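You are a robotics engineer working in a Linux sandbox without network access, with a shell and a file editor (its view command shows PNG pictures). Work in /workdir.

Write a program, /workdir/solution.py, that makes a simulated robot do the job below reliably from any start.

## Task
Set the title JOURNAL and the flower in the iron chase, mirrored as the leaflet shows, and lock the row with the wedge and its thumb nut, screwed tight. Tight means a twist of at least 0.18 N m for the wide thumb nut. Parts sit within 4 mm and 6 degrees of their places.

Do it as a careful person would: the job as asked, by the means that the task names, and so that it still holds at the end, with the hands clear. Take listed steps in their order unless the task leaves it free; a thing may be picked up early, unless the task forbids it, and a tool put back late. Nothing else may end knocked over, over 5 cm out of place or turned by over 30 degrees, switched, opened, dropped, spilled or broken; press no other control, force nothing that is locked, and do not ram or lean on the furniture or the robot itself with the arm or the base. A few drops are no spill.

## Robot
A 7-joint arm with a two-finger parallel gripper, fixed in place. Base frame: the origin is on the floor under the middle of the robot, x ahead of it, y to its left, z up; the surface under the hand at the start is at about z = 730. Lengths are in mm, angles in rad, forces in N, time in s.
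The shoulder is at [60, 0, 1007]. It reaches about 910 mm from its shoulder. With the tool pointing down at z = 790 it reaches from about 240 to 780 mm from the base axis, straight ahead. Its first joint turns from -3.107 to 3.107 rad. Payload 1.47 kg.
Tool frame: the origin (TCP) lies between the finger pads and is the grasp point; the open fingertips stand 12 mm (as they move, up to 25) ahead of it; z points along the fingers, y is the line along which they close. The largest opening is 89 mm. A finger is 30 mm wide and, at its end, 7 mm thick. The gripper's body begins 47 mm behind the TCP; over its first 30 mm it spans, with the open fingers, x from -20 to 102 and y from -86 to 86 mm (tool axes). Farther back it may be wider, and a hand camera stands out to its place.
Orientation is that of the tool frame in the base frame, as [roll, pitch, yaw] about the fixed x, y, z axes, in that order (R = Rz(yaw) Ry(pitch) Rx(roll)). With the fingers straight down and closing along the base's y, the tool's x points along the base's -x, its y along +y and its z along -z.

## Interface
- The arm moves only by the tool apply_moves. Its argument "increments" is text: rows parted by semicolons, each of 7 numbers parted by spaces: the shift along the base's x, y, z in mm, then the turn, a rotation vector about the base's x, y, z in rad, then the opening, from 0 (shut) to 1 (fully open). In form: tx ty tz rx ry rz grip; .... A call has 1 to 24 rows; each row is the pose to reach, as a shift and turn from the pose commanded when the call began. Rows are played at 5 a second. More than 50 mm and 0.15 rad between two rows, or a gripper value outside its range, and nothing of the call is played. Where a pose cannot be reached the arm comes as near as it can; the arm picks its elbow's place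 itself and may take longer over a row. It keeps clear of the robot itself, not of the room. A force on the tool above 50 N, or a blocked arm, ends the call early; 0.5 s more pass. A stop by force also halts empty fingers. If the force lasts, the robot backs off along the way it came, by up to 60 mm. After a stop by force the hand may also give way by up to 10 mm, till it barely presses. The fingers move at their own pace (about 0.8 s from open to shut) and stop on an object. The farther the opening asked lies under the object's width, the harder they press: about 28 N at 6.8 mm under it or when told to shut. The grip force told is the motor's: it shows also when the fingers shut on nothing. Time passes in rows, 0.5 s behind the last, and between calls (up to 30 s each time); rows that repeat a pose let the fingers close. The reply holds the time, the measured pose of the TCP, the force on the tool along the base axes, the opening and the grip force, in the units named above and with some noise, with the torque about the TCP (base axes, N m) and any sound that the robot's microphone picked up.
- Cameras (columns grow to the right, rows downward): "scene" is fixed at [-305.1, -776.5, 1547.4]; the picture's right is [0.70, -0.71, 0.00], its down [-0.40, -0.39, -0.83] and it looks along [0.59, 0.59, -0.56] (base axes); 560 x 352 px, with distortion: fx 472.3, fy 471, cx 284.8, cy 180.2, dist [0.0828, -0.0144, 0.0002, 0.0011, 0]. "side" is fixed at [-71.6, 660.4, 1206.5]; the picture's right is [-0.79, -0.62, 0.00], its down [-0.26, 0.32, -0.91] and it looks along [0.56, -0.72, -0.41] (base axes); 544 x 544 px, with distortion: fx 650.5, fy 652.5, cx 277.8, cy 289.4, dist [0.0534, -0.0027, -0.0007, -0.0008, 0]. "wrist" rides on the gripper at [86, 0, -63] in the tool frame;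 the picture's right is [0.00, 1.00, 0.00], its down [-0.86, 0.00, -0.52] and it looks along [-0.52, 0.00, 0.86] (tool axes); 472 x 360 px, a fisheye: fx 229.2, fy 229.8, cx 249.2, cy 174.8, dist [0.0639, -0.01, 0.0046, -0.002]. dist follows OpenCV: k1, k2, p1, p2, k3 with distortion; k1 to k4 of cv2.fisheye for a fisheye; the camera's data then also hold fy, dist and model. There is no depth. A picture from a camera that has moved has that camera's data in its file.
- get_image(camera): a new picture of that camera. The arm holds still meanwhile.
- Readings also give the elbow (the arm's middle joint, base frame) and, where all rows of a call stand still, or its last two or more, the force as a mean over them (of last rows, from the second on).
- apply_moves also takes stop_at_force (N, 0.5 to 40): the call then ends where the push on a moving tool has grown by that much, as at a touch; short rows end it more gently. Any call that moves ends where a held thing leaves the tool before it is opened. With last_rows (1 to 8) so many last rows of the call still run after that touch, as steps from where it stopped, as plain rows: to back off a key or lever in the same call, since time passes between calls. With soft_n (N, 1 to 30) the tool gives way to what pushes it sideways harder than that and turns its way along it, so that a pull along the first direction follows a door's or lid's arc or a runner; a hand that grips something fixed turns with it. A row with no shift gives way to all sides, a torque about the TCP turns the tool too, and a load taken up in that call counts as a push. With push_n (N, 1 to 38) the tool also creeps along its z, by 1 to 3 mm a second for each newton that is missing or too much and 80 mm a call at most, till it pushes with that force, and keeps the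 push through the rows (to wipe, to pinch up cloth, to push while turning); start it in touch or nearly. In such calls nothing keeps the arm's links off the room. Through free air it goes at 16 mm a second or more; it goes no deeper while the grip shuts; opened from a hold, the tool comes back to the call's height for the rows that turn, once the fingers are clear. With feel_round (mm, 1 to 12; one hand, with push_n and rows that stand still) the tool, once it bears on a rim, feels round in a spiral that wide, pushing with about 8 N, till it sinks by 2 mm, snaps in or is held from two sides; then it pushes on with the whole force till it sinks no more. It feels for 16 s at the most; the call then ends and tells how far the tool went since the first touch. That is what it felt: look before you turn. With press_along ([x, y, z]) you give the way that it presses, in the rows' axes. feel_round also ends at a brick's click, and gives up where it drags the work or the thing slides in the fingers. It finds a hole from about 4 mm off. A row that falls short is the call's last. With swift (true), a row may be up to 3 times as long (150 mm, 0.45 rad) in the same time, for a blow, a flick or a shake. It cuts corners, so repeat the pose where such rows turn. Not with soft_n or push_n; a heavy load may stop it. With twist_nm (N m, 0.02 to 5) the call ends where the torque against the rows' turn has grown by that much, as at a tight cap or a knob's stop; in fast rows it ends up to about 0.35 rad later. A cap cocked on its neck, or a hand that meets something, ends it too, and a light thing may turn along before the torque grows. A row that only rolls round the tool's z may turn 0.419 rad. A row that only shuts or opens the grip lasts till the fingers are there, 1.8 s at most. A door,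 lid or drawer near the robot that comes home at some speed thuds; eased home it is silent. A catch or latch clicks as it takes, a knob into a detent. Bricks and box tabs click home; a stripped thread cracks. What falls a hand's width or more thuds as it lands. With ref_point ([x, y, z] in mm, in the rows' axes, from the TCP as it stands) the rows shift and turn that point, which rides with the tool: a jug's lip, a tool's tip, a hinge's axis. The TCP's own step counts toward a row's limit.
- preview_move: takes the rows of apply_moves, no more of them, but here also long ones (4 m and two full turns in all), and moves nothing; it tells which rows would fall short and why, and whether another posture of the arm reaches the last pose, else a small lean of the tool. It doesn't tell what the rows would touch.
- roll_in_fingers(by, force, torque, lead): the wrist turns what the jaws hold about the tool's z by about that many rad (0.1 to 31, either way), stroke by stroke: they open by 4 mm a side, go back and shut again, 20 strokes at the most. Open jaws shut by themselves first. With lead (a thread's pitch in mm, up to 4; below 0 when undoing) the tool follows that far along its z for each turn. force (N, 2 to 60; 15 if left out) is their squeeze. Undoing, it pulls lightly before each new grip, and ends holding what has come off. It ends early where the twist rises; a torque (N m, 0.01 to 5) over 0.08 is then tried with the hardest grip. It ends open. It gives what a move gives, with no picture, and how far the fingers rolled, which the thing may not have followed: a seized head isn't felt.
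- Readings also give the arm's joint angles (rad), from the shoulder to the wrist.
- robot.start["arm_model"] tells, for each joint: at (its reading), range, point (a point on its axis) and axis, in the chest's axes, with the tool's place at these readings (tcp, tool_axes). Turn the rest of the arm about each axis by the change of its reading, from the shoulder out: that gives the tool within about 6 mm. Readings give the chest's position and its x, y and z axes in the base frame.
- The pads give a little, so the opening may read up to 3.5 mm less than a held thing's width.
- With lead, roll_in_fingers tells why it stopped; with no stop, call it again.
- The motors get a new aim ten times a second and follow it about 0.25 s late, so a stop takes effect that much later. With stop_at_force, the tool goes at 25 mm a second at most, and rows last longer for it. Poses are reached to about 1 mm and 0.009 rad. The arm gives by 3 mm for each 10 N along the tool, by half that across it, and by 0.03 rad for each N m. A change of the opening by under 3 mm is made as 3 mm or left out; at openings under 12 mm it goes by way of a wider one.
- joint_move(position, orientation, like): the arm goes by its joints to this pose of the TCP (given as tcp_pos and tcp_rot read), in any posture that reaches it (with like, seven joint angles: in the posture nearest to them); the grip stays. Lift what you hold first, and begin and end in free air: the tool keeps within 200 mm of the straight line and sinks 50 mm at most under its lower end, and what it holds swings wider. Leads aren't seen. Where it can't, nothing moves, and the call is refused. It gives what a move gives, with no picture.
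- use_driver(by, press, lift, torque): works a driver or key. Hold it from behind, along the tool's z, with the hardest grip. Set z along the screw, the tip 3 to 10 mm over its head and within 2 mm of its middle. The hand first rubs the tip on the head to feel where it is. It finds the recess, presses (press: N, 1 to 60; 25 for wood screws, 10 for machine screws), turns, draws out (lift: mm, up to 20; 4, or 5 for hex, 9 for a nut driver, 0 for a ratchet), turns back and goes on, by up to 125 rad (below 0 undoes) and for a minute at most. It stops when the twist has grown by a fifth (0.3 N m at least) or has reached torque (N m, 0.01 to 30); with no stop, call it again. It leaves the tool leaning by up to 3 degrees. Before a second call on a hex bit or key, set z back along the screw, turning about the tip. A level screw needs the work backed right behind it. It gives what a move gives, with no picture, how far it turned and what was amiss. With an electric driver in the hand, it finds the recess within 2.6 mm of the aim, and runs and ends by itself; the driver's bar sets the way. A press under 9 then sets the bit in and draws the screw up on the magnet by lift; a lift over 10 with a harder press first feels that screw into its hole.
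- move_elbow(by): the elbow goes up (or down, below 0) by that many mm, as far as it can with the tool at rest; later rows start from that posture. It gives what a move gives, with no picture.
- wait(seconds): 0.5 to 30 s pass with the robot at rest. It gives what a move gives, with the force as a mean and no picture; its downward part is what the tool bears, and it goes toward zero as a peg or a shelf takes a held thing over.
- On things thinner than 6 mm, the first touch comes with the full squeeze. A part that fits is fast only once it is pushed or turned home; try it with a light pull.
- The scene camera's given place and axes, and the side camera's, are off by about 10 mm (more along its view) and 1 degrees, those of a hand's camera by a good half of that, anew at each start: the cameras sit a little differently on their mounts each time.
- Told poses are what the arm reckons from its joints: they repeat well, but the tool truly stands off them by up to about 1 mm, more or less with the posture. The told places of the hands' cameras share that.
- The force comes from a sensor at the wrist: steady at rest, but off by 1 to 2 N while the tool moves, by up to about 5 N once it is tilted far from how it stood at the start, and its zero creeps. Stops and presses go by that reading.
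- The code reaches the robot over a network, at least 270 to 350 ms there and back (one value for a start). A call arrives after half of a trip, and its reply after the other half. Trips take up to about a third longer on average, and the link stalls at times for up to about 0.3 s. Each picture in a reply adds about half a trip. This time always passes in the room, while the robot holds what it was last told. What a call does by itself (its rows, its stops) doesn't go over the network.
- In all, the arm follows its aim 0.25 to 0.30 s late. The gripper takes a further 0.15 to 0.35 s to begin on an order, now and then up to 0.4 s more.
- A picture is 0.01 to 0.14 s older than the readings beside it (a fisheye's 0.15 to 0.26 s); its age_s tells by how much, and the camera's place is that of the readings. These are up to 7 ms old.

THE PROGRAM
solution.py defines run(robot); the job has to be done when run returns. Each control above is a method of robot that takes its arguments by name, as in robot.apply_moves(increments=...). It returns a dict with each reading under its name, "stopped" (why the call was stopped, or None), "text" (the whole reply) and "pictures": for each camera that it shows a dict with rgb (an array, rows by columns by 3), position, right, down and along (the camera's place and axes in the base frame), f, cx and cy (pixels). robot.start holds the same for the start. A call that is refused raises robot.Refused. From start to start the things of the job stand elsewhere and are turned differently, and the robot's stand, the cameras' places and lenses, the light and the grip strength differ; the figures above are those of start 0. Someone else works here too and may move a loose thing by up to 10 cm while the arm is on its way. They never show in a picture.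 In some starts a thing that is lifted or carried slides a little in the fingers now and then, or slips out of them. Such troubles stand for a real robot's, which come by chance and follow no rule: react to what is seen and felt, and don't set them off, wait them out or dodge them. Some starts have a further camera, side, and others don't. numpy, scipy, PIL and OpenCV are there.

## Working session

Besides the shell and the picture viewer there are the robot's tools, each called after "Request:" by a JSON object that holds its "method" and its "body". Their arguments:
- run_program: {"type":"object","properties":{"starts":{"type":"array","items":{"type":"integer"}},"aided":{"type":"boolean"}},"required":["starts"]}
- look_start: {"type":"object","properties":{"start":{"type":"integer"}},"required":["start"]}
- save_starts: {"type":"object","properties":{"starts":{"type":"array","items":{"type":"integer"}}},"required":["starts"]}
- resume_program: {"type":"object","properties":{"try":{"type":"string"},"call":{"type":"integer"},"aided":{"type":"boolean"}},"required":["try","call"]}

Start 0 reads:
clock: 0.0
tcp_pos: [380.2, 374.9, 1077.3]
tcp_rot: [-3.141, 0.0, -3.141]
wrist_force: [0.0, 0.0, 0.0]
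wrist_torque: [0.0, 0.0, 0.0]
gripper_width: 88.8
gripper_force: 0.2
joint angles: [0.845, 0.049, 0.019, 1.667, 0.0, 1.424, -2.278]
elbow: [103.9, 50.9, 1297.0]
chest position: [0.1, 0.0, 1006.8]
chest axes: [[1.0, 0.0, 0.0], [0.0, 1.0, 0.0], [0.0, 0.0, 1.0]]
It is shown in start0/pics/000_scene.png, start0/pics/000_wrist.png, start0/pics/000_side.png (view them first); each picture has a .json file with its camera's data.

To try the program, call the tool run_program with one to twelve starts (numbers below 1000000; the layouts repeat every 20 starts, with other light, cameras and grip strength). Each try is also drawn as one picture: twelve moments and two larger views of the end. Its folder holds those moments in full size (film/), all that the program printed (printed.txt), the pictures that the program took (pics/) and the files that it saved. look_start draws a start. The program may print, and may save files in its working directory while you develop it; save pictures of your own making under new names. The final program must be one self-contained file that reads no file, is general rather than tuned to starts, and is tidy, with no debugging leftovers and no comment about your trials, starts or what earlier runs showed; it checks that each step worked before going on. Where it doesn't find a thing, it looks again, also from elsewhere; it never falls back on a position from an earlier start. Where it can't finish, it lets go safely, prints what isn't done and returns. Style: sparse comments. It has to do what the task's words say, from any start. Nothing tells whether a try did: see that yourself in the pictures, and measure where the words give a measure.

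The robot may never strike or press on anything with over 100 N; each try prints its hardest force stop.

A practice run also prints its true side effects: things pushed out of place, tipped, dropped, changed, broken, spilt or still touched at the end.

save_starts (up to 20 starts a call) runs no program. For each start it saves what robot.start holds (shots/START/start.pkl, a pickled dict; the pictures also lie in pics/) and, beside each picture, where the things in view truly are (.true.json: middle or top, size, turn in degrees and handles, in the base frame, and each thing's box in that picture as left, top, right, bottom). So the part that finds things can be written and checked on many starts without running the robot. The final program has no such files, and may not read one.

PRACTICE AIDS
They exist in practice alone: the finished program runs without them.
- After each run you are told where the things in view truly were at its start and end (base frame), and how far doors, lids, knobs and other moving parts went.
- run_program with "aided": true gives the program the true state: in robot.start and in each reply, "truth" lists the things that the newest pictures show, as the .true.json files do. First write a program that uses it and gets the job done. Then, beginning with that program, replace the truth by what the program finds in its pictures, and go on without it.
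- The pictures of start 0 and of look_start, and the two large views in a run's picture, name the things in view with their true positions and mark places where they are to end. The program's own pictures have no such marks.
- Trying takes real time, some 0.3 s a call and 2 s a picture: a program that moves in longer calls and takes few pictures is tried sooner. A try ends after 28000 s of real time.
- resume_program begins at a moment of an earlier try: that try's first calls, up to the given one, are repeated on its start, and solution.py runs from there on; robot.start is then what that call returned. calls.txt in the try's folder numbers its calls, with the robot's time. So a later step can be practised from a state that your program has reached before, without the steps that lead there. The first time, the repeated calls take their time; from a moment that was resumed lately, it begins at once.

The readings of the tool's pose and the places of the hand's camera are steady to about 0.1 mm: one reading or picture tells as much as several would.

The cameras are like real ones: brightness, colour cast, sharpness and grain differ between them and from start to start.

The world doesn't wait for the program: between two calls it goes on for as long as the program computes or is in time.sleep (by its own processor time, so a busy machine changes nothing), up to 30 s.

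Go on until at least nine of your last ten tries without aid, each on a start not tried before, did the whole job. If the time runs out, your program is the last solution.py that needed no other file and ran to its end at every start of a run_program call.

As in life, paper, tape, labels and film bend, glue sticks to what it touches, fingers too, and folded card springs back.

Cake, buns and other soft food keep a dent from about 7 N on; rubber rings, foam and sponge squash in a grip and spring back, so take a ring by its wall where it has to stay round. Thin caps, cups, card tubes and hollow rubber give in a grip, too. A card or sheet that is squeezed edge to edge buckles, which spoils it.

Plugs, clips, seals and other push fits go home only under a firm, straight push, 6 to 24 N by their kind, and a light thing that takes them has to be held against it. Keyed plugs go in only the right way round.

```bash
cd /workdir; ls -laR . | head -50; cat start0/pics/*.json; nproc; python3 -V; pip list 2>/dev/null
```

```text
.:
total 16
drwxr-xr-x  4 agent agent 4096 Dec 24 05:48 .
drwxr-xr-x 22 root  root  4096 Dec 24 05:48 ..
drwxr-xr-x  2 agent agent 4096 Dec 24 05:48 pics
drwxr-xr-x  3 agent agent 4096 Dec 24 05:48 start0

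./pics:
total 8
drwxr-xr-x 2 agent agent 4096 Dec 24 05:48 .
drwxr-xr-x 4 agent agent 4096 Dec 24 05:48 ..

./start0:
total 12
drwxr-xr-x 3 agent agent 4096 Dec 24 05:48 .
drwxr-xr-x 4 agent agent 4096 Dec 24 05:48 ..
drwxr-xr-x 2 agent agent 4096 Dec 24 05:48 pics

./start0/pics:
total 1048
drwxr-xr-x 2 agent agent   4096 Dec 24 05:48 .
drwxr-xr-x 3 agent agent   4096 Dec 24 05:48 ..
-rw-r--r-- 1 agent agent    275 Jan  1  1970 000_scene.json
-rw-r--r-- 1 agent agent 324831 Jan  1  1970 000_scene.png
-rw-r--r-- 1 agent agent    277 Jan  1  1970 000_side.json
-rw-r--r-- 1 agent agent 495164 Jan  1  1970 000_side.png
-rw-r--r-- 1 agent agent    268 Jan  1  1970 000_wrist.json
-rw-r--r-- 1 agent agent 228681 Jan  1  1970 000_wrist.png
{"position": [-305.1, -776.5, 1547.4], "right": [0.7048, -0.7094, 0.0], "down": [-0.3954, -0.3928, -0.8303], "along": [0.589, 0.5852, -0.5573], "f": 472.3, "cx": 284.8, "cy": 180.2, "fy": 471.0, "dist": [0.0828, -0.0144, 0.0002, 0.0011, 0], "model": "radial", "age_s": 0.069}{"position": [-71.6, 660.4, 1206.5], "right": [-0.7851, -0.6193, 0.0], "down": [-0.2551, 0.3234, -0.9112], "along": [0.5644, -0.7154, -0.4119], "f": 650.5, "cx": 277.8, "cy": 289.4, "fy": 652.5, "dist": [0.0534, -0.0027, -0.0007, -0.0008, 0], "model": "radial", "age_s": 0.121}{"position": [295.0, 375.0, 1140.2], "right": [-0.0002, 1.0, -0.0004], "down": [0.856, 0.0003, 0.5169], "along": [0.5169, -0.0002, -0.8561], "f": 229.2, "cx": 249.2, "cy": 174.8, "fy": 229.8, "dist": [0.0639, -0.01, 0.0046, -0.002], "model": "fisheye", "age_s": 0.231}2
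Python 3.13.15
```

View /workdir/start0/pics/000_scene.png

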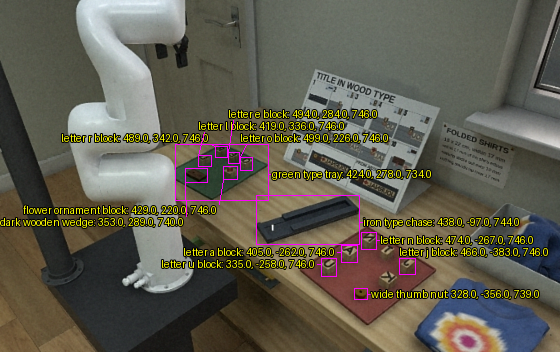

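View /workdir/start0/pics/000_wrist.png

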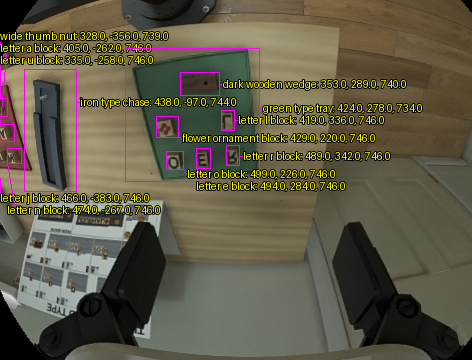

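View /workdir/start0/pics/000_side.png

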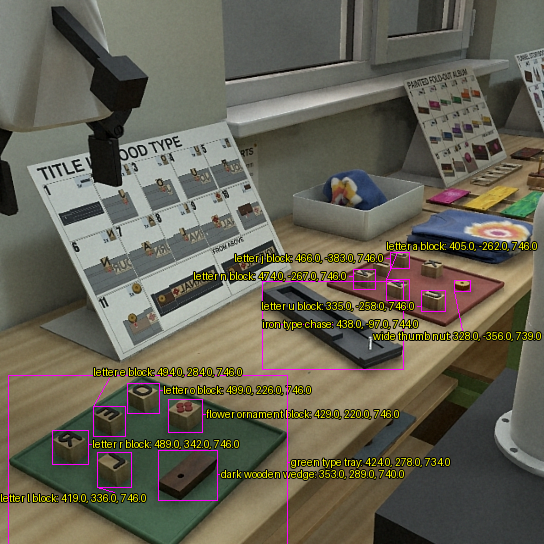

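Request:
{"method": "save_starts", "body": {"starts": [0,1,2,3,4,5,6,7,8,9,10,11,12,13,14,15,16,17,18,19]}}

```text
shots/0: start.pkl, pics/000_scene.true.json, pics/000_wrist.true.json, pics/000_side.true.json
shots/1: start.pkl, pics/000_scene.true.json, pics/000_wrist.true.json, pics/000_side.true.json
shots/2: start.pkl, pics/000_scene.true.json, pics/000_wrist.true.json, pics/000_side.true.json
shots/3: start.pkl, pics/000_scene.true.json, pics/000_wrist.true.json, pics/000_side.true.json
shots/4: start.pkl, pics/000_scene.true.json, pics/000_wrist.true.json, pics/000_side.true.json
shots/5: start.pkl, pics/000_scene.true.json, pics/000_wrist.true.json, pics/000_side.true.json
shots/6: start.pkl, pics/000_scene.true.json, pics/000_wrist.true.json, pics/000_side.true.json
shots/7: start.pkl, pics/000_scene.true.json, pics/000_wrist.true.json, pics/000_side.true.json
shots/8: start.pkl, pics/000_scene.true.json, pics/000_wrist.true.json, pics/000_side.true.json
shots/9: start.pkl, pics/000_scene.true.json, pics/000_wrist.true.json, pics/000_side.true.json
shots/10: start.pkl, pics/000_scene.true.json, pics/000_wrist.true.json, pics/000_side.true.json
shots/11: start.pkl, pics/000_scene.true.json, pics/000_wrist.true.json, pics/000_side.true.json
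shots/12: start.pkl, pics/000_scene.true.json, pics/000_wrist.true.json, pics/000_side.true.json
shots/13: start.pkl, pics/000_scene.true.json, pics/000_wrist.true.json, pics/000_side.true.json
shots/14: start.pkl, pics/000_scene.true.json, pics/000_wrist.true.json, pics/000_side.true.json
shots/15: start.pkl, pics/000_scene.true.json, pics/000_wrist.true.json, pics/000_side.true.json
shots/16: start.pkl, pics/000_scene.true.json, pics/000_wrist.true.json, pics/000_side.true.json
shots/17: start.pkl, pics/000_scene.true.json, pics/000_wrist.true.json, pics/000_side.true.json
shots/18: start.pkl, pics/000_scene.true.json, pics/000_wrist.true.json, pics/000_side.true.json
shots/19: start.pkl, pics/000_scene.true.json, pics/000_wrist.true.json, pics/000_side.true.json
```

```bash
cd /workdir; ls shots/0 shots/0/pics; cat shots/0/pics/000_scene.true.json; echo; python3 -c "
import pickle
d=pickle.load(open('shots/0/start.pkl','rb'))
for k,v in d.items():
    if k=='pictures':
        for c,p in v.items(): print(c,{a:(b if a!='rgb' else b.shape) for a,b in p.items()})
    else: print(k,repr(v))
"; python3 -c "import cv2,scipy,numpy,PIL;print(cv2.__version__,scipy.__version__,numpy.__version__,PIL.__version__)"; fc-list | head; free -g
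```

```text
shots/0:
pics
start.pkl

shots/0/pics:
000_scene.json
000_scene.png
000_scene.true.json
000_side.json
000_side.png
000_side.true.json
000_wrist.json
000_wrist.png
000_wrist.true.json
{"time_s": 0.0, "things": [{"name": "iron type chase", "centre": [438.0, -97.0, 744.0], "size": [272.0, 72.0, 29.0], "yaw": -19.0, "tilt": 0, "foot_top_z": [730.0, 759.0], "box": [256, 195, 359, 244]}, {"name": "letter j block", "centre": [466.0, -383.0, 746.0], "size": [17.0, 30.0, 23.0], "yaw": -91.0, "tilt": 0, "foot_top_z": [734.0, 757.0], "box": [399, 258, 415, 274]}, {"name": "letter o block", "centre": [499.0, 226.0, 746.0], "size": [24.0, 30.0, 23.0], "yaw": -89.0, "tilt": 0, "foot_top_z": [734.0, 757.0], "box": [240, 157, 252, 170]}, {"name": "letter u block", "centre": [335.0, -258.0, 746.0], "size": [23.0, 30.0, 23.0], "yaw": -92.0, "tilt": 0, "foot_top_z": [734.0, 757.0], "box": [321, 258, 336, 276]}, {"name": "letter r block", "centre": [489.0, 342.0, 746.0], "size": [22.0, 30.0, 23.0], "yaw": -87.0, "tilt": 0, "foot_top_z": [734.0, 757.0], "box": [215, 146, 227, 157]}, {"name": "letter n block", "centre": [474.0, -267.0, 746.0], "size": [25.0, 30.0, 23.0], "yaw": -90.0, "tilt": 0, "foot_top_z": [734.0, 757.0], "box": [361, 232, 376, 249]}, {"name": "letter a block", "centre": [405.0, -262.0, 746.0], "size": [26.0, 30.0, 23.0], "yaw": -91.0, "tilt": 0, "foot_top_z": [734.0, 757.0], "box": [341, 245, 357, 262]}, {"name": "letter l block", "centre": [419.0, 336.0, 746.0], "size": [19.0, 30.0, 23.0], "yaw": -89.0, "tilt": 0, "foot_top_z": [734.0, 757.0], "box": [198, 155, 211, 166]}, {"name": "flower ornament block", "centre": [429.0, 220.0, 746.0], "size": [28.0, 30.0, 23.0], "yaw": -83.0, "tilt": 0, "foot_top_z": [734.0, 757.0], "box": [223, 166, 237, 179]}, {"name":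 "dark wooden wedge", "centre": [353.0, 289.0, 740.0], "size": [61.0, 30.0, 12.0], "yaw": -85.0, "tilt": 0, "foot_top_z": [734.0, 746.0], "box": [185, 168, 207, 182]}, {"name": "wide thumb nut", "centre": [328.0, -356.0, 739.0], "size": [26.0, 26.0, 10.0], "yaw": -94.0, "tilt": 0, "foot_top_z": [734.0, 744.0], "box": [354, 288, 367, 299]}, {"name": "green type tray", "centre": [424.0, 278.0, 734.0], "size": [210.0, 240.0, 9.0], "yaw": -85.0, "tilt": 0, "foot_top_z": [730.0, 739.0], "box": [175, 144, 268, 200]}, {"name": "letter e block", "centre": [494.0, 284.0, 746.0], "size": [20.0, 30.0, 23.0], "yaw": -87.0, "tilt": 0, "foot_top_z": [734.0, 757.0], "box": [228, 152, 239, 163]}]}
stopped None
text 'clock: 0.0\ntcp_pos: [380.2, 374.9, 1077.3]\ntcp_rot: [-3.141, 0.0, -3.141]\nwrist_force: [0.0, 0.0, 0.0]\nwrist_torque: [0.0, 0.0, 0.0]\ngripper_width: 88.8\ngripper_force: 0.2\njoint angles: [0.845, 0.049, 0.019, 1.667, 0.0, 1.424, -2.278]\nelbow: [103.9, 50.9, 1297.0]\nchest position: [0.1, 0.0, 1006.8]\nchest axes: [[1.0, 0.0, 0.0], [0.0, 1.0, 0.0], [0.0, 0.0, 1.0]]'
clock 0.0
tcp_pos [380.2, 374.9, 1077.3]
tcp_rot [-3.141, 0.0, -3.141]
wrist_force [0.0, 0.0, 0.0]
wrist_torque [0.0, 0.0, 0.0]
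gripper_width 88.8
gripper_force 0.2
joint angles [0.845, 0.049, 0.019, 1.667, 0.0, 1.424, -2.278]
elbow [103.9, 50.9, 1297.0]
chest position [0.1, 0.0, 1006.8]
chest axes [[1.0, 0.0, 0.0], [0.0, 1.0, 0.0], [0.0, 0.0, 1.0]]
scene {'position': array([-305.1, -776.5, 1547.4]), 'right': array([ 0.7048, -0.7094,  0.    ]), 'down': array([-0.3954, -0.3928, -0.8303]), 'along': array([ 0.589 ,  0.5852, -0.5573]), 'f': 472.3, 'cx': 284.8, 'cy': 180.2, 'fy': 471.0, 'dist': array([ 0.0828, -0.0144,  0.0002,  0.0011,  0.    ]), 'model': 'radial', 'age_s': 0.069, 'rgb': (352, 560, 3)}
wrist {'position': array([ 295. ,  375. , 1140.2]), 'right': array([-2.e-04,  1.e+00, -4.e-04]), 'down': array([8.560e-01, 3.000e-04, 5.169e-01]), 'along': array([ 5.169e-01, -2.000e-04, -8.561e-01]), 'f': 229.2, 'cx': 249.2, 'cy': 174.8, 'fy': 229.8, 'dist': array([ 0.0639, -0.01  ,  0.0046, -0.002 ]), 'model': 'fisheye', 'age_s': 0.231, 'rgb': (360, 472, 3)}
side {'position': array([ -71.6,  660.4, 1206.5]), 'right': array([-0.7851, -0.6193,  0.    ]), 'down': array([-0.2551,  0.3234, -0.9112]), 'along': array([ 0.5644, -0.7154, -0.4119]), 'f': 650.5, 'cx': 277.8, 'cy': 289.4, 'fy': 652.5, 'dist': array([ 0.0534, -0.0027, -0.0007, -0.0008,  0.    ]), 'model': 'radial', 'age_s': 0.121, 'rgb': (544, 544, 3)}
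arm_model {'at': [0.84474, 0.04922, 0.01955, 1.66749, -0.0007, 1.42489, -2.27765], 'range': [[-3.05433, 3.05433], [-2.02458, 2.05949], [-3.05433, 3.05433], [-0.05236, 3.15905], [-3.05433, 3.05433], [-1.65806, 3.10669], [-3.05433, 3.05433]], 'point': [[60.0, 0.0, 0.0], [60.0, 0.0, 0.0], [69.6, 10.8, 292.6], [103.6, 50.6, 290.1], [331.0, 316.9, 317.0], [331.0, 316.9, 317.0], [380.3, 374.7, 220.0]], 'axis': [[0.0, 0.0, 1.0], [-0.7477, 0.664, 0.0], [0.0326, 0.0367, 0.9988], [-0.7605, 0.6493, 0.001], [0.6423, 0.7525, -0.1453], [-0.7606, 0.6492, 0.0003], [-0.0001, 0.0003, -1.0]], 'slides': [False, False, False, False, False, False, False], 'tcp': [380.3, 374.8, 70.2], 'tool_axes': [[-1.0, -0.0002, 0.0001], [-0.0002, 1.0, 0.0003], [-0.0001, 0.0003, -1.0]]}
4.12.0 1.16.1 2.3.5 12.3.0
               total        used        free      shared  buff/cache   available
Mem:               3           0           3           0           0           3
Swap:              0           0           0bash: fc-list: command not found
```

```bash
cd /workdir; python3 -c "
import pickle,json,glob
import numpy as np
for s in range(20):
    d=pickle.load(open(f'shots/{s}/start.pkl','rb'))
    print('---',s,d['tcp_pos'],d['tcp_rot'],list(d['pictures']), d['chest position'], d['joint angles'])
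    th={}
    for f in glob.glob(f'shots/{s}/pics/*.true.json'):
        for t in json.load(open(f))['things']: th[t['name']]=t
    for n in sorted(th):
        t=th[n]; print('   ',n,t['centre'],t['size'],t['yaw'],{k:v for k,v in t.items() if k not in('name','centre','size','yaw','box','tilt','foot_top_z')})
"
```

```text
--- 0 [380.2, 374.9, 1077.3] [-3.141, 0.0, -3.141] ['scene', 'wrist', 'side'] [0.1, 0.0, 1006.8] [0.845, 0.049, 0.019, 1.667, 0.0, 1.424, -2.278]
    dark wooden wedge [353.0, 289.0, 740.0] [61.0, 30.0, 12.0] -85.0 {}
    flower ornament block [429.0, 220.0, 746.0] [28.0, 30.0, 23.0] -83.0 {}
    green type tray [424.0, 278.0, 734.0] [210.0, 240.0, 9.0] -85.0 {}
    iron type chase [438.0, -97.0, 744.0] [272.0, 72.0, 29.0] -19.0 {}
    letter a block [405.0, -262.0, 746.0] [26.0, 30.0, 23.0] -91.0 {}
    letter e block [494.0, 284.0, 746.0] [20.0, 30.0, 23.0] -87.0 {}
    letter j block [466.0, -383.0, 746.0] [17.0, 30.0, 23.0] -91.0 {}
    letter l block [419.0, 336.0, 746.0] [19.0, 30.0, 23.0] -89.0 {}
    letter n block [474.0, -267.0, 746.0] [25.0, 30.0, 23.0] -90.0 {}
    letter o block [499.0, 226.0, 746.0] [24.0, 30.0, 23.0] -89.0 {}
    letter r block [489.0, 342.0, 746.0] [22.0, 30.0, 23.0] -87.0 {}
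    letter u block [335.0, -258.0, 746.0] [23.0, 30.0, 23.0] -92.0 {}
    wide thumb nut [328.0, -356.0, 739.0] [26.0, 26.0, 10.0] -94.0 {}
--- 1 [335.0, 331.6, 1006.5] [-3.141, 0.0, -3.14] ['scene', 'wrist', 'side'] [-0.1, 0.1, 1007.1] [0.857, -0.154, 0.019, 2.093, 0.003, 1.203, -2.267]
    dark wooden wedge [528.0, 351.0, 740.0] [61.0, 30.0, 12.0] -103.0 {}
    flower ornament block [580.0, 262.0, 746.0] [28.0, 30.0, 23.0] -101.0 {}
    green type tray [593.0, 319.0, 734.0] [210.0, 240.0, 9.0] -103.0 {}
    iron type chase [606.0, 67.0, 744.0] [272.0, 72.0, 29.0] -33.0 {}
    letter a block [590.0, -176.0, 746.0] [26.0, 30.0, 23.0] -83.0 {}
    letter e block [661.0, 303.0, 746.0] [20.0, 30.0, 23.0] -105.0 {}
    letter j block [668.0, -286.0, 746.0] [17.0, 30.0, 23.0] -83.0 {}
    letter l block [606.0, 375.0, 746.0] [19.0, 30.0, 23.0] -107.0 {}
    letter n block [660.0, -171.0, 746.0] [25.0, 30.0, 23.0] -82.0 {}
    letter o block [648.0, 247.0, 746.0] [24.0, 30.0, 23.0] -107.0 {}
    letter r block [674.0, 360.0, 746.0] [22.0, 30.0, 23.0] -105.0 {}
    letter u block [520.0, -180.0, 746.0] [23.0, 30.0, 23.0] -84.0 {}
    wide thumb nut [527.0, -279.0, 739.0] [26.0, 26.0, 10.0] -86.0 {}
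--- 2 [443.0, -298.4, 999.5] [3.141, 0.0, -3.141] ['scene', 'wrist', 'side'] [-0.1, 0.2, 1006.8] [-1.147, 0.037, 0.49, 1.908, -0.017, 1.201, 2.494]
    dark wooden wedge [354.0, 340.0, 740.0] [61.0, 30.0, 12.0] -76.0 {}
    flower ornament block [441.0, 284.0, 746.0] [28.0, 30.0, 23.0] -74.0 {}
    folded blue t-shirt [425.0, -530.0, 740.0] [189.0, 229.0, 21.0] -91.0 {}
    iron type chase [460.0, -16.0, 744.0] [272.0, 72.0, 29.0] -167.0 {}
    letter a block [459.0, -184.0, 746.0] [26.0, 30.0, 23.0] -96.0 {}
    letter j block [510.0, -309.0, 746.0] [17.0, 30.0, 23.0] -96.0 {}
    letter k block [441.0, -298.0, 746.0] [27.0, 30.0, 23.0] -96.0 {}
    letter l block [412.0, 397.0, 746.0] [19.0, 30.0, 23.0] -80.0 {}
    letter n block [529.0, -195.0, 746.0] [25.0, 30.0, 23.0] -95.0 {}
    letter o block [509.0, 302.0, 746.0] [24.0, 30.0, 23.0] -80.0 {}
    letter r block [480.0, 414.0, 746.0] [22.0, 30.0, 23.0] -78.0 {}
    letter t block [519.0, -252.0, 746.0] [18.0, 30.0, 23.0] -95.0 {}
    letter u block [390.0, -173.0, 746.0] [23.0, 30.0, 23.0] -97.0 {}
    red type tray [450.0, -241.0, 734.0] [210.0, 240.0, 9.0] -99.0 {}
    wide thumb nut [375.0, -270.0, 739.0] [26.0, 26.0, 10.0] -99.0 {}
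--- 3 [450.6, -107.0, 1051.7] [-3.141, 0.0, -3.14] ['scene', 'wrist', 'side'] [0.1, 0.1, 1007.1] [-1.74, -0.761, 1.052, 2.014, 0.642, 1.569, 2.304]
    dark wooden wedge [383.0, 399.0, 740.0] [61.0, 30.0, 12.0] -108.0 {}
    flower ornament block [426.0, 306.0, 746.0] [28.0, 30.0, 23.0] -106.0 {}
    iron type chase [488.0, 27.0, 744.0] [272.0, 72.0, 29.0] 80.0 {}
    letter a block [479.0, -199.0, 746.0] [26.0, 30.0, 23.0] -99.0 {}
    letter j block [524.0, -326.0, 746.0] [17.0, 30.0, 23.0] -99.0 {}
    letter k block [456.0, -312.0, 746.0] [27.0, 30.0, 23.0] -99.0 {}
    letter l block [462.0, 416.0, 746.0] [19.0, 30.0, 23.0] -112.0 {}
    letter n block [548.0, -213.0, 746.0] [25.0, 30.0, 23.0] -98.0 {}
    letter o block [493.0, 284.0, 746.0] [24.0, 30.0, 23.0] -112.0 {}
    letter r block [528.0, 394.0, 746.0] [22.0, 30.0, 23.0] -110.0 {}
    letter t block [536.0, -269.0, 746.0] [18.0, 30.0, 23.0] -98.0 {}
    letter u block [410.0, -185.0, 746.0] [23.0, 30.0, 23.0] -100.0 {}
    red type tray [467.0, -255.0, 734.0] [210.0, 240.0, 9.0] -102.0 {}
    typesetting leaflet [727.0, 106.0, 863.0] [420.0, 193.0, 265.0] -85.0 {}
    wide thumb nut [391.0, -281.0, 739.0] [26.0, 26.0, 10.0] -102.0 {}
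--- 4 [474.6, -202.4, 1042.7] [-3.141, 0.0, -3.14] ['scene', 'wrist', 'side'] [-0.1, 0.0, 1007.1] [-0.487, -0.061, 0.031, 1.892, 0.002, 1.311, 2.684]
    dark wooden wedge [483.0, 233.0, 740.0] [61.0, 30.0, 12.0] -87.0 {}
    flower ornament block [557.0, 162.0, 746.0] [28.0, 30.0, 23.0] -85.0 {}
    iron type chase [594.0, -52.0, 744.0] [272.0, 72.0, 29.0] 95.0 {}
    letter a block [501.0, -314.0, 746.0] [26.0, 30.0, 23.0] -86.0 {}
    letter j block [573.0, -428.0, 746.0] [17.0, 30.0, 23.0] -86.0 {}
    letter k block [503.0, -430.0, 746.0] [27.0, 30.0, 23.0] -86.0 {}
    letter l block [551.0, 278.0, 746.0] [19.0, 30.0, 23.0] -91.0 {}
    letter n block [571.0, -312.0, 746.0] [25.0, 30.0, 23.0] -85.0 {}
    letter o block [626.0, 165.0, 746.0] [24.0, 30.0, 23.0] -91.0 {}
    letter r block [621.0, 281.0, 746.0] [22.0, 30.0, 23.0] -89.0 {}
    letter t block [572.0, -370.0, 746.0] [18.0, 30.0, 23.0] -85.0 {}
    letter u block [431.0, -316.0, 746.0] [23.0, 30.0, 23.0] -87.0 {}
    red type tray [502.0, -372.0, 734.0] [210.0, 240.0, 9.0] -89.0 {}
    typesetting leaflet [812.0, -154.0, 863.0] [420.0, 193.0, 265.0] -94.0 {}
    wide thumb nut [433.0, -414.0, 739.0] [26.0, 26.0, 10.0] -89.0 {}
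--- 5 [460.5, -55.2, 980.3] [3.141, 0.002, 3.142] ['scene', 'wrist', 'side'] [0.0, 0.2, 1007.0] [-1.667, -0.904, 1.155, 2.175, 0.806, 1.478, 2.332]
    dark wooden wedge [358.0, 257.0, 740.0] [61.0, 30.0, 12.0] -89.0 {}
    flower ornament block [429.0, 183.0, 746.0] [28.0, 30.0, 23.0] -87.0 {}
    green type tray [429.0, 241.0, 734.0] [210.0, 240.0, 9.0] -89.0 {}
    iron type chase [470.0, -52.0, 744.0] [272.0, 72.0, 29.0] -95.0 {}
    letter a block [481.0, -302.0, 746.0] [26.0, 30.0, 23.0] -95.0 {}
    letter e block [499.0, 242.0, 746.0] [20.0, 30.0, 23.0] -91.0 {}
    letter j block [535.0, -426.0, 746.0] [17.0, 30.0, 23.0] -95.0 {}
    letter l block [428.0, 299.0, 746.0] [19.0, 30.0, 23.0] -93.0 {}
    letter n block [551.0, -311.0, 746.0] [25.0, 30.0, 23.0] -94.0 {}
    letter o block [499.0, 184.0, 746.0] [24.0, 30.0, 23.0] -93.0 {}
    letter r block [498.0, 300.0, 746.0] [22.0, 30.0, 23.0] -91.0 {}
    letter t block [543.0, -369.0, 746.0] [18.0, 30.0, 23.0] -94.0 {}
    letter u block [412.0, -293.0, 746.0] [23.0, 30.0, 23.0] -96.0 {}
    red type tray [474.0, -359.0, 734.0] [210.0, 240.0, 9.0] -98.0 {}
    typesetting leaflet [702.0, 35.0, 863.0] [420.0, 193.0, 265.0] -93.0 {}
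    wide thumb nut [399.0, -390.0, 739.0] [26.0, 26.0, 10.0] -98.0 {}
--- 6 [401.9, -335.2, 999.6] [3.142, 0.0, -3.141] ['scene', 'wrist', 'side'] [0.1, -0.1, 1006.9] [-0.756, 0.01, -0.019, 1.934, 0.0, 1.197, 2.367]
    dark wooden wedge [284.0, 336.0, 740.0] [61.0, 30.0, 12.0] -98.0 {}
    flower ornament block [343.0, 253.0, 746.0] [28.0, 30.0, 23.0] -96.0 {}
    folded blue t-shirt [375.0, -581.0, 740.0] [189.0, 229.0, 21.0] -91.0 {}
    iron type chase [423.0, -12.0, 744.0] [272.0, 72.0, 29.0] 89.0 {}
    letter a block [399.0, -281.0, 746.0] [26.0, 30.0, 23.0] -88.0 {}
    letter j block [467.0, -398.0, 746.0] [17.0, 30.0, 23.0] -88.0 {}
    letter k block [397.0, -397.0, 746.0] [27.0, 30.0, 23.0] -88.0 {}
    letter l block [359.0, 367.0, 746.0] [19.0, 30.0, 23.0] -102.0 {}
    letter n block [469.0, -282.0, 746.0] [25.0, 30.0, 23.0] -87.0 {}
    letter o block [413.0, 243.0, 746.0] [24.0, 30.0, 23.0] -102.0 {}
    letter r block [428.0, 358.0, 746.0] [22.0, 30.0, 23.0] -100.0 {}
    letter t block [468.0, -340.0, 746.0] [18.0, 30.0, 23.0] -87.0 {}
    letter u block [329.0, -280.0, 746.0] [23.0, 30.0, 23.0] -89.0 {}
    red type tray [398.0, -339.0, 734.0] [210.0, 240.0, 9.0] -91.0 {}
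    wide thumb nut [327.0, -378.0, 739.0] [26.0, 26.0, 10.0] -91.0 {}
--- 7 [351.4, -367.2, 1065.1] [3.141, 0.0, -3.14] ['scene', 'wrist', 'side'] [-0.0, -0.2, 1007.1] [-0.88, -0.037, -0.019, 1.801, -0.002, 1.377, 2.241]
    dark wooden wedge [498.0, 242.0, 740.0] [61.0, 30.0, 12.0] -84.0 {}
    flower ornament block [575.0, 175.0, 746.0] [28.0, 30.0, 23.0] -82.0 {}
    iron type chase [589.0, -68.0, 744.0] [272.0, 72.0, 29.0] -51.0 {}
    letter a block [600.0, -304.0, 746.0] [26.0, 30.0, 23.0] -88.0 {}
    letter j block [668.0, -422.0, 746.0] [17.0, 30.0, 23.0] -88.0 {}
    letter k block [598.0, -420.0, 746.0] [27.0, 30.0, 23.0] -88.0 {}
    letter l block [563.0, 290.0, 746.0] [19.0, 30.0, 23.0] -88.0 {}
    letter n block [670.0, -306.0, 746.0] [25.0, 30.0, 23.0] -87.0 {}
    letter o block [645.0, 182.0, 746.0] [24.0, 30.0, 23.0] -88.0 {}
    letter r block [632.0, 298.0, 746.0] [22.0, 30.0, 23.0] -86.0 {}
    letter u block [530.0, -303.0, 746.0] [23.0, 30.0, 23.0] -89.0 {}
    red type tray [599.0, -362.0, 734.0] [210.0, 240.0, 9.0] -91.0 {}
    wide thumb nut [528.0, -401.0, 739.0] [26.0, 26.0, 10.0] -91.0 {}
--- 8 [454.9, -85.4, 1038.3] [-3.141, 0.002, -3.141] ['scene', 'wrist', 'side'] [0.0, -0.2, 1007.0] [-1.719, -0.822, 1.068, 2.047, 0.698, 1.573, 2.314]
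    dark wooden wedge [397.0, 269.0, 740.0] [61.0, 30.0, 12.0] -79.0 {}
    flower ornament block [479.0, 209.0, 746.0] [28.0, 30.0, 23.0] -77.0 {}
    iron type chase [473.0, 10.0, 744.0] [272.0, 72.0, 29.0] -175.0 {}
    letter a block [453.0, -224.0, 746.0] [26.0, 30.0, 23.0] -77.0 {}
    letter j block [543.0, -326.0, 746.0] [17.0, 30.0, 23.0] -77.0 {}
    letter k block [474.0, -338.0, 746.0] [27.0, 30.0, 23.0] -77.0 {}
    letter l block [458.0, 323.0, 746.0] [19.0, 30.0, 23.0] -83.0 {}
    letter n block [522.0, -211.0, 746.0] [25.0, 30.0, 23.0] -76.0 {}
    letter o block [548.0, 222.0, 746.0] [24.0, 30.0, 23.0] -83.0 {}
    letter r block [526.0, 336.0, 746.0] [22.0, 30.0, 23.0] -81.0 {}
    letter t block [533.0, -269.0, 746.0] [18.0, 30.0, 23.0] -76.0 {}
    letter u block [384.0, -237.0, 746.0] [23.0, 30.0, 23.0] -78.0 {}
    red type tray [464.0, -281.0, 734.0] [210.0, 240.0, 9.0] -80.0 {}
    typesetting leaflet [739.0, -33.0, 863.0] [420.0, 193.0, 265.0] -89.0 {}
    wide thumb nut [402.0, -334.0, 739.0] [26.0, 26.0, 10.0] -80.0 {}
--- 9 [460.4, -47.8, 1047.2] [-3.14, 0.0, 3.141] ['scene', 'wrist', 'side'] [0.1, -0.1, 1006.9] [-1.644, -0.84, 1.056, 2.023, 0.703, 1.607, 2.398]
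    dark wooden wedge [464.0, 386.0, 740.0] [61.0, 30.0, 12.0] -97.0 {}
    flower ornament block [525.0, 304.0, 746.0] [28.0, 30.0, 23.0] -95.0 {}
    iron type chase [541.0, 17.0, 744.0] [272.0, 72.0, 29.0] 9.0 {}
    letter a block [553.0, -160.0, 746.0] [26.0, 30.0, 23.0] -87.0 {}
    letter j block [624.0, -276.0, 746.0] [17.0, 30.0, 23.0] -87.0 {}
    letter k block [554.0, -276.0, 746.0] [27.0, 30.0, 23.0] -87.0 {}
    letter l block [538.0, 419.0, 746.0] [19.0, 30.0, 23.0] -101.0 {}
    letter n block [623.0, -160.0, 746.0] [25.0, 30.0, 23.0] -86.0 {}
    letter o block [594.0, 296.0, 746.0] [24.0, 30.0, 23.0] -101.0 {}
    letter r block [608.0, 411.0, 746.0] [22.0, 30.0, 23.0] -99.0 {}
    letter t block [623.0, -218.0, 746.0] [18.0, 30.0, 23.0] -86.0 {}
    letter u block [483.0, -160.0, 746.0] [23.0, 30.0, 23.0] -88.0 {}
    red type tray [553.0, -218.0, 734.0] [210.0, 240.0, 9.0] -90.0 {}
    typesetting leaflet [809.0, 82.0, 863.0] [420.0, 193.0, 265.0] -93.0 {}
    wide thumb nut [484.0, -258.0, 739.0] [26.0, 26.0, 10.0] -90.0 {}
--- 10 [453.3, -282.2, 985.9] [3.141, 0.0, -3.141] ['scene', 'wrist', 'side'] [-0.1, 0.1, 1007.1] [-1.016, 0.038, 0.4, 1.944, -0.017, 1.162, 2.531]
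    dark wooden wedge [371.0, 310.0, 740.0] [61.0, 30.0, 12.0] -95.0 {}
    flower ornament block [434.0, 230.0, 746.0] [28.0, 30.0, 23.0] -93.0 {}
    folded blue t-shirt [425.0, -580.0, 740.0] [189.0, 229.0, 21.0] -91.0 {}
    iron type chase [442.0, 16.0, 744.0] [272.0, 72.0, 29.0] -29.0 {}
    letter a block [457.0, -255.0, 746.0] [26.0, 30.0, 23.0] -82.0 {}
    letter j block [538.0, -364.0, 746.0] [17.0, 30.0, 23.0] -82.0 {}
    letter k block [468.0, -370.0, 746.0] [27.0, 30.0, 23.0] -82.0 {}
    letter l block [445.0, 345.0, 746.0] [19.0, 30.0, 23.0] -99.0 {}
    letter n block [527.0, -248.0, 746.0] [25.0, 30.0, 23.0] -81.0 {}
    letter o block [504.0, 224.0, 746.0] [24.0, 30.0, 23.0] -99.0 {}
    letter r block [514.0, 339.0, 746.0] [22.0, 30.0, 23.0] -97.0 {}
    letter t block [532.0, -306.0, 746.0] [18.0, 30.0, 23.0] -81.0 {}
    letter u block [387.0, -261.0, 746.0] [23.0, 30.0, 23.0] -83.0 {}
    red type tray [463.0, -312.0, 734.0] [210.0, 240.0, 9.0] -85.0 {}
    wide thumb nut [397.0, -359.0, 739.0] [26.0, 26.0, 10.0] -85.0 {}
--- 11 [391.1, 247.6, 1077.1] [-3.141, 0.0, 3.142] ['scene', 'wrist', 'side'] [0.0, 0.1, 1007.0] [0.735, -0.223, -0.082, 1.96, -0.019, 1.405, -2.484]
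    dark wooden wedge [351.0, 176.0, 740.0] [61.0, 30.0, 12.0] -97.0 {}
    flower ornament block [412.0, 93.0, 746.0] [28.0, 30.0, 23.0] -95.0 {}
    green type tray [418.0, 151.0, 734.0] [210.0, 240.0, 9.0] -97.0 {}
    iron type chase [463.0, -137.0, 744.0] [272.0, 72.0, 29.0] 56.0 {}
    letter a block [438.0, -351.0, 746.0] [26.0, 30.0, 23.0] -91.0 {}
    letter e block [488.0, 143.0, 746.0] [20.0, 30.0, 23.0] -99.0 {}
    letter j block [500.0, -472.0, 746.0] [17.0, 30.0, 23.0] -91.0 {}
    letter l block [425.0, 208.0, 746.0] [19.0, 30.0, 23.0] -101.0 {}
    letter n block [508.0, -356.0, 746.0] [25.0, 30.0, 23.0] -90.0 {}
    letter o block [481.0, 85.0, 746.0] [24.0, 30.0, 23.0] -101.0 {}
    letter r block [495.0, 200.0, 746.0] [22.0, 30.0, 23.0] -99.0 {}
    letter u block [368.0, -347.0, 746.0] [23.0, 30.0, 23.0] -92.0 {}
    wide thumb nut [362.0, -445.0, 739.0] [26.0, 26.0, 10.0] -94.0 {}
--- 12 [461.2, -41.8, 1007.3] [-3.142, 0.0, -3.14] ['scene', 'wrist', 'side'] [0.1, -0.0, 1006.8] [1.384, 1.082, -2.053, 2.096, 0.906, 1.689, 2.264]
    dark wooden wedge [528.0, 171.0, 740.0] [61.0, 30.0, 12.0] -81.0 {}
    flower ornament block [609.0, 107.0, 746.0] [28.0, 30.0, 23.0] -79.0 {}
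    green type tray [600.0, 165.0, 734.0] [210.0, 240.0, 9.0] -81.0 {}
    iron type chase [612.0, -107.0, 744.0] [272.0, 72.0, 29.0] 157.0 {}
    letter a block [580.0, -375.0, 746.0] [26.0, 30.0, 23.0] -83.0 {}
    letter e block [669.0, 175.0, 746.0] [20.0, 30.0, 23.0] -83.0 {}
    letter j block [658.0, -486.0, 746.0] [17.0, 30.0, 23.0] -83.0 {}
    letter l block [591.0, 222.0, 746.0] [19.0, 30.0, 23.0] -85.0 {}
    letter n block [650.0, -370.0, 746.0] [25.0, 30.0, 23.0] -82.0 {}
    letter o block [678.0, 118.0, 746.0] [24.0, 30.0, 23.0] -85.0 {}
    letter r block [660.0, 232.0, 746.0] [22.0, 30.0, 23.0] -83.0 {}
    letter u block [510.0, -379.0, 746.0] [23.0, 30.0, 23.0] -84.0 {}
    wide thumb nut [517.0, -478.0, 739.0] [26.0, 26.0, 10.0] -86.0 {}
--- 13 [462.6, -0.7, 1029.0] [-3.14, 0.0, -3.14] ['scene', 'wrist', 'side'] [0.0, -0.0, 1006.9] [1.47, 1.073, -2.087, 2.046, 0.883, 1.738, 2.37]
    dark wooden wedge [518.0, 188.0, 740.0] [61.0, 30.0, 12.0] -70.0 {}
    flower ornament block [609.0, 141.0, 746.0] [28.0, 30.0, 23.0] -68.0 {}
    green type tray [590.0, 196.0, 734.0] [210.0, 240.0, 9.0] -70.0 {}
    iron type chase [589.0, -83.0, 744.0] [272.0, 72.0, 29.0] -14.0 {}
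    letter a block [610.0, -284.0, 746.0] [26.0, 30.0, 23.0] -92.0 {}
    letter e block [655.0, 220.0, 746.0] [20.0, 30.0, 23.0] -72.0 {}
    letter j block [669.0, -406.0, 746.0] [17.0, 30.0, 23.0] -92.0 {}
    letter l block [570.0, 251.0, 746.0] [19.0, 30.0, 23.0] -74.0 {}
    letter n block [680.0, -290.0, 746.0] [25.0, 30.0, 23.0] -91.0 {}
    letter o block [675.0, 165.0, 746.0] [24.0, 30.0, 23.0] -74.0 {}
    letter r block [636.0, 274.0, 746.0] [22.0, 30.0, 23.0] -72.0 {}
    letter u block [541.0, -277.0, 746.0] [23.0, 30.0, 23.0] -93.0 {}
    wide thumb nut [531.0, -375.0, 739.0] [26.0, 26.0, 10.0] -95.0 {}
--- 14 [466.7, 259.5, 987.8] [3.141, 0.0, -3.142] ['scene', 'wrist', 'side'] [-0.2, 0.2, 1006.9] [0.443, 0.03, 0.126, 1.946, -0.003, 1.166, -2.571]
    dark wooden wedge [353.0, 187.0, 740.0] [61.0, 30.0, 12.0] -67.0 {}
    flower ornament block [447.0, 146.0, 746.0] [28.0, 30.0, 23.0] -65.0 {}
    green type tray [424.0, 199.0, 734.0] [210.0, 240.0, 9.0] -67.0 {}
    iron type chase [459.0, -78.0, 744.0] [272.0, 72.0, 29.0] 158.0 {}
    letter a block [449.0, -274.0, 746.0] [26.0, 30.0, 23.0] -78.0 {}
    letter e block [489.0, 226.0, 746.0] [20.0, 30.0, 23.0] -69.0 {}
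    letter j block [536.0, -378.0, 746.0] [17.0, 30.0, 23.0] -78.0 {}
    letter l block [401.0, 252.0, 746.0] [19.0, 30.0, 23.0] -71.0 {}
    letter n block [518.0, -264.0, 746.0] [25.0, 30.0, 23.0] -77.0 {}
    letter o block [511.0, 173.0, 746.0] [24.0, 30.0, 23.0] -71.0 {}
    letter r block [466.0, 280.0, 746.0] [22.0, 30.0, 23.0] -69.0 {}
    letter u block [380.0, -285.0, 746.0] [23.0, 30.0, 23.0] -79.0 {}
    typesetting leaflet [721.0, -46.0, 863.0] [420.0, 193.0, 265.0] -89.0 {}
    wide thumb nut [395.0, -383.0, 739.0] [26.0, 26.0, 10.0] -81.0 {}
--- 15 [370.1, -376.4, 1050.7] [3.142, 0.0, -3.142] ['scene', 'wrist', 'side'] [0.0, 0.1, 1007.0] [-0.88, 0.026, -0.003, 1.77, 0.0, 1.346, 2.26]
    dark wooden wedge [422.0, 289.0, 740.0] [61.0, 30.0, 12.0] -98.0 {}
    flower ornament block [481.0, 205.0, 746.0] [28.0, 30.0, 23.0] -96.0 {}
    folded blue t-shirt [475.0, -630.0, 740.0] [189.0, 229.0, 21.0] -91.0 {}
    iron type chase [502.0, -14.0, 744.0] [272.0, 72.0, 29.0] 18.0 {}
    letter a block [490.0, -323.0, 746.0] [26.0, 30.0, 23.0] -91.0 {}
    letter j block [551.0, -444.0, 746.0] [17.0, 30.0, 23.0] -91.0 {}
    letter k block [481.0, -438.0, 746.0] [27.0, 30.0, 23.0] -91.0 {}
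    letter l block [497.0, 320.0, 746.0] [19.0, 30.0, 23.0] -102.0 {}
    letter n block [560.0, -328.0, 746.0] [25.0, 30.0, 23.0] -90.0 {}
    letter o block [550.0, 195.0, 746.0] [24.0, 30.0, 23.0] -102.0 {}
    letter r block [567.0, 310.0, 746.0] [22.0, 30.0, 23.0] -100.0 {}
    letter t block [555.0, -386.0, 746.0] [18.0, 30.0, 23.0] -90.0 {}
    letter u block [420.0, -318.0, 746.0] [23.0, 30.0, 23.0] -92.0 {}
    red type tray [486.0, -381.0, 734.0] [210.0, 240.0, 9.0] -94.0 {}
    wide thumb nut [413.0, -416.0, 739.0] [26.0, 26.0, 10.0] -94.0 {}
--- 16 [325.6, 343.2, 1050.2] [-3.141, 0.0, -3.141] ['scene', 'wrist', 'side'] [0.0, 0.1, 1007.0] [0.902, -0.154, 0.009, 1.969, 0.002, 1.326, -2.231]
    dark wooden wedge [451.0, 409.0, 740.0] [61.0, 30.0, 12.0] -93.0 {}
    flower ornament block [517.0, 331.0, 746.0] [28.0, 30.0, 23.0] -91.0 {}
    green type tray [520.0, 389.0, 734.0] [210.0, 240.0, 9.0] -93.0 {}
    iron type chase [577.0, 122.0, 744.0] [272.0, 72.0, 29.0] -131.0 {}
    letter a block [541.0, -163.0, 746.0] [26.0, 30.0, 23.0] -102.0 {}
    letter e block [590.0, 386.0, 746.0] [20.0, 30.0, 23.0] -95.0 {}
    letter j block [578.0, -293.0, 746.0] [17.0, 30.0, 23.0] -102.0 {}
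    letter l block [522.0, 447.0, 746.0] [19.0, 30.0, 23.0] -97.0 {}
    letter n block [609.0, -181.0, 746.0] [25.0, 30.0, 23.0] -101.0 {}
    letter o block [587.0, 328.0, 746.0] [24.0, 30.0, 23.0] -97.0 {}
    letter r block [592.0, 444.0, 746.0] [22.0, 30.0, 23.0] -95.0 {}
    letter u block [474.0, -144.0, 746.0] [23.0, 30.0, 23.0] -103.0 {}
    wide thumb nut [448.0, -239.0, 739.0] [26.0, 26.0, 10.0] -105.0 {}
--- 17 [459.0, -62.8, 974.6] [-3.141, 0.0, -3.14] ['scene', 'wrist', 'side'] [0.0, -0.0, 1007.1] [-1.691, -0.92, 1.166, 2.187, 0.824, 1.475, 2.3]
    dark wooden wedge [412.0, 270.0, 740.0] [61.0, 30.0, 12.0] -93.0 {}
    flower ornament block [479.0, 192.0, 746.0] [28.0, 30.0, 23.0] -91.0 {}
    iron type chase [501.0, 25.0, 744.0] [272.0, 72.0, 29.0] -3.0 {}
    letter a block [450.0, -225.0, 746.0] [26.0, 30.0, 23.0] -86.0 {}
    letter e block [551.0, 246.0, 746.0] [20.0, 30.0, 23.0] -95.0 {}
    letter j block [522.0, -340.0, 746.0] [17.0, 30.0, 23.0] -86.0 {}
    letter k block [452.0, -341.0, 746.0] [27.0, 30.0, 23.0] -86.0 {}
    letter l block [484.0, 307.0, 746.0] [19.0, 30.0, 23.0] -97.0 {}
    letter n block [520.0, -224.0, 746.0] [25.0, 30.0, 23.0] -85.0 {}
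    letter o block [549.0, 188.0, 746.0] [24.0, 30.0, 23.0] -97.0 {}
    letter r block [554.0, 304.0, 746.0] [22.0, 30.0, 23.0] -95.0 {}
    letter t block [521.0, -282.0, 746.0] [18.0, 30.0, 23.0] -85.0 {}
    letter u block [380.0, -225.0, 746.0] [23.0, 30.0, 23.0] -87.0 {}
    red type tray [451.0, -283.0, 734.0] [210.0, 240.0, 9.0] -89.0 {}
    typesetting leaflet [771.0, -9.0, 863.0] [420.0, 193.0, 265.0] -85.0 {}
    wide thumb nut [381.0, -324.0, 739.0] [26.0, 26.0, 10.0] -89.0 {}
--- 18 [275.8, 231.0, 1017.2] [-3.141, 0.0, -3.14] ['scene', 'wrist', 'side'] [0.1, 0.1, 1007.1] [0.803, -0.559, 0.014, 2.407, 0.007, 1.293, -2.33]
    dark wooden wedge [345.0, 274.0, 740.0] [61.0, 30.0, 12.0] -80.0 {}
    flower ornament block [427.0, 213.0, 746.0] [28.0, 30.0, 23.0] -78.0 {}
    green type tray [417.0, 270.0, 734.0] [210.0, 240.0, 9.0] -80.0 {}
    iron type chase [409.0, -14.0, 744.0] [272.0, 72.0, 29.0] 123.0 {}
    letter a block [396.0, -243.0, 746.0] [26.0, 30.0, 23.0] -85.0 {}
    letter e block [485.0, 282.0, 746.0] [20.0, 30.0, 23.0] -82.0 {}
    letter j block [470.0, -356.0, 746.0] [17.0, 30.0, 23.0] -85.0 {}
    letter l block [406.0, 327.0, 746.0] [19.0, 30.0, 23.0] -84.0 {}
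    letter n block [466.0, -240.0, 746.0] [25.0, 30.0, 23.0] -84.0 {}
    letter o block [496.0, 225.0, 746.0] [24.0, 30.0, 23.0] -84.0 {}
    letter r block [475.0, 339.0, 746.0] [22.0, 30.0, 23.0] -82.0 {}
    letter u block [326.0, -245.0, 746.0] [23.0, 30.0, 23.0] -86.0 {}
    wide thumb nut [329.0, -344.0, 739.0] [26.0, 26.0, 10.0] -88.0 {}
--- 19 [443.7, -131.8, 1039.6] [3.141, 0.0, -3.14] ['scene', 'wrist', 'side'] [-0.1, 0.0, 1007.2] [-1.789, -0.749, 1.068, 2.046, 0.641, 1.529, 2.248]
    dark wooden wedge [353.0, 323.0, 740.0] [61.0, 30.0, 12.0] -88.0 {}
    flower ornament block [426.0, 250.0, 746.0] [28.0, 30.0, 23.0] -86.0 {}
    iron type chase [438.0, 54.0, 744.0] [272.0, 72.0, 29.0] -23.0 {}
    letter a block [452.0, -235.0, 746.0] [26.0, 30.0, 23.0] -95.0 {}
    letter j block [505.0, -360.0, 746.0] [17.0, 30.0, 23.0] -95.0 {}
    letter k block [436.0, -350.0, 746.0] [27.0, 30.0, 23.0] -95.0 {}
    letter l block [422.0, 366.0, 746.0] [19.0, 30.0, 23.0] -92.0 {}
    letter n block [521.0, -245.0, 746.0] [25.0, 30.0, 23.0] -94.0 {}
    letter o block [496.0, 253.0, 746.0] [24.0, 30.0, 23.0] -92.0 {}
    letter r block [492.0, 369.0, 746.0] [22.0, 30.0, 23.0] -90.0 {}
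    letter t block [513.0, -303.0, 746.0] [18.0, 30.0, 23.0] -94.0 {}
    letter u block [383.0, -226.0, 746.0] [23.0, 30.0, 23.0] -96.0 {}
    red type tray [444.0, -293.0, 734.0] [210.0, 240.0, 9.0] -98.0 {}
    typesetting leaflet [710.0, -14.0, 863.0] [420.0, 193.0, 265.0] -93.0 {}
    wide thumb nut [369.0, -323.0, 739.0] [26.0, 26.0, 10.0] -98.0 {}
```

```bash
cd /workdir; mkdir -p v; python3 -c "
import cv2,numpy as np
ims=[cv2.imread(f'shots/{s}/pics/000_scene.png') for s in range(20)]
print([i.shape for i in ims])
print([cv2.imread(f'shots/{s}/pics/000_wrist.png').shape for s in range(20)])
ims=[cv2.resize(i,(560,352)) for i in ims]
cv2.imwrite('v/a.png',np.vstack([np.hstack(ims[r*3:r*3+3]) for r in range(3)]))
cv2.imwrite('v/b.png',np.vstack([np.hstack(ims[9+r*3:9+r*3+3]) for r in range(3)]))
i=cv2.imread('shots/0/pics/000_side.png')[120:370,20:300]
cv2.imwrite('v/c.png',cv2.resize(i,None,fx=4,fy=4,interpolation=cv2.INTER_CUBIC))
"
```

```text
[(352, 560, 3), (352, 560, 3), (352, 560, 3), (352, 560, 3), (352, 560, 3), (352, 560, 3), (352, 560, 3), (352, 560, 3), (352, 560, 3), (352, 560, 3), (352, 560, 3), (352, 560, 3), (352, 560, 3), (352, 560, 3), (352, 560, 3), (352, 560, 3), (352, 560, 3), (352, 560, 3), (352, 560, 3), (352, 560, 3)]
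[(360, 472, 3), (360, 472, 3), (360, 472, 3), (360, 472, 3), (360, 472, 3), (360, 472, 3), (360, 472, 3), (360, 472, 3), (360, 472, 3), (360, 472, 3), (360, 472, 3), (360, 472, 3), (360, 472, 3), (360, 472, 3), (360, 472, 3), (360, 472, 3), (360, 472, 3), (360, 472, 3), (360, 472, 3), (360, 472, 3)]
```

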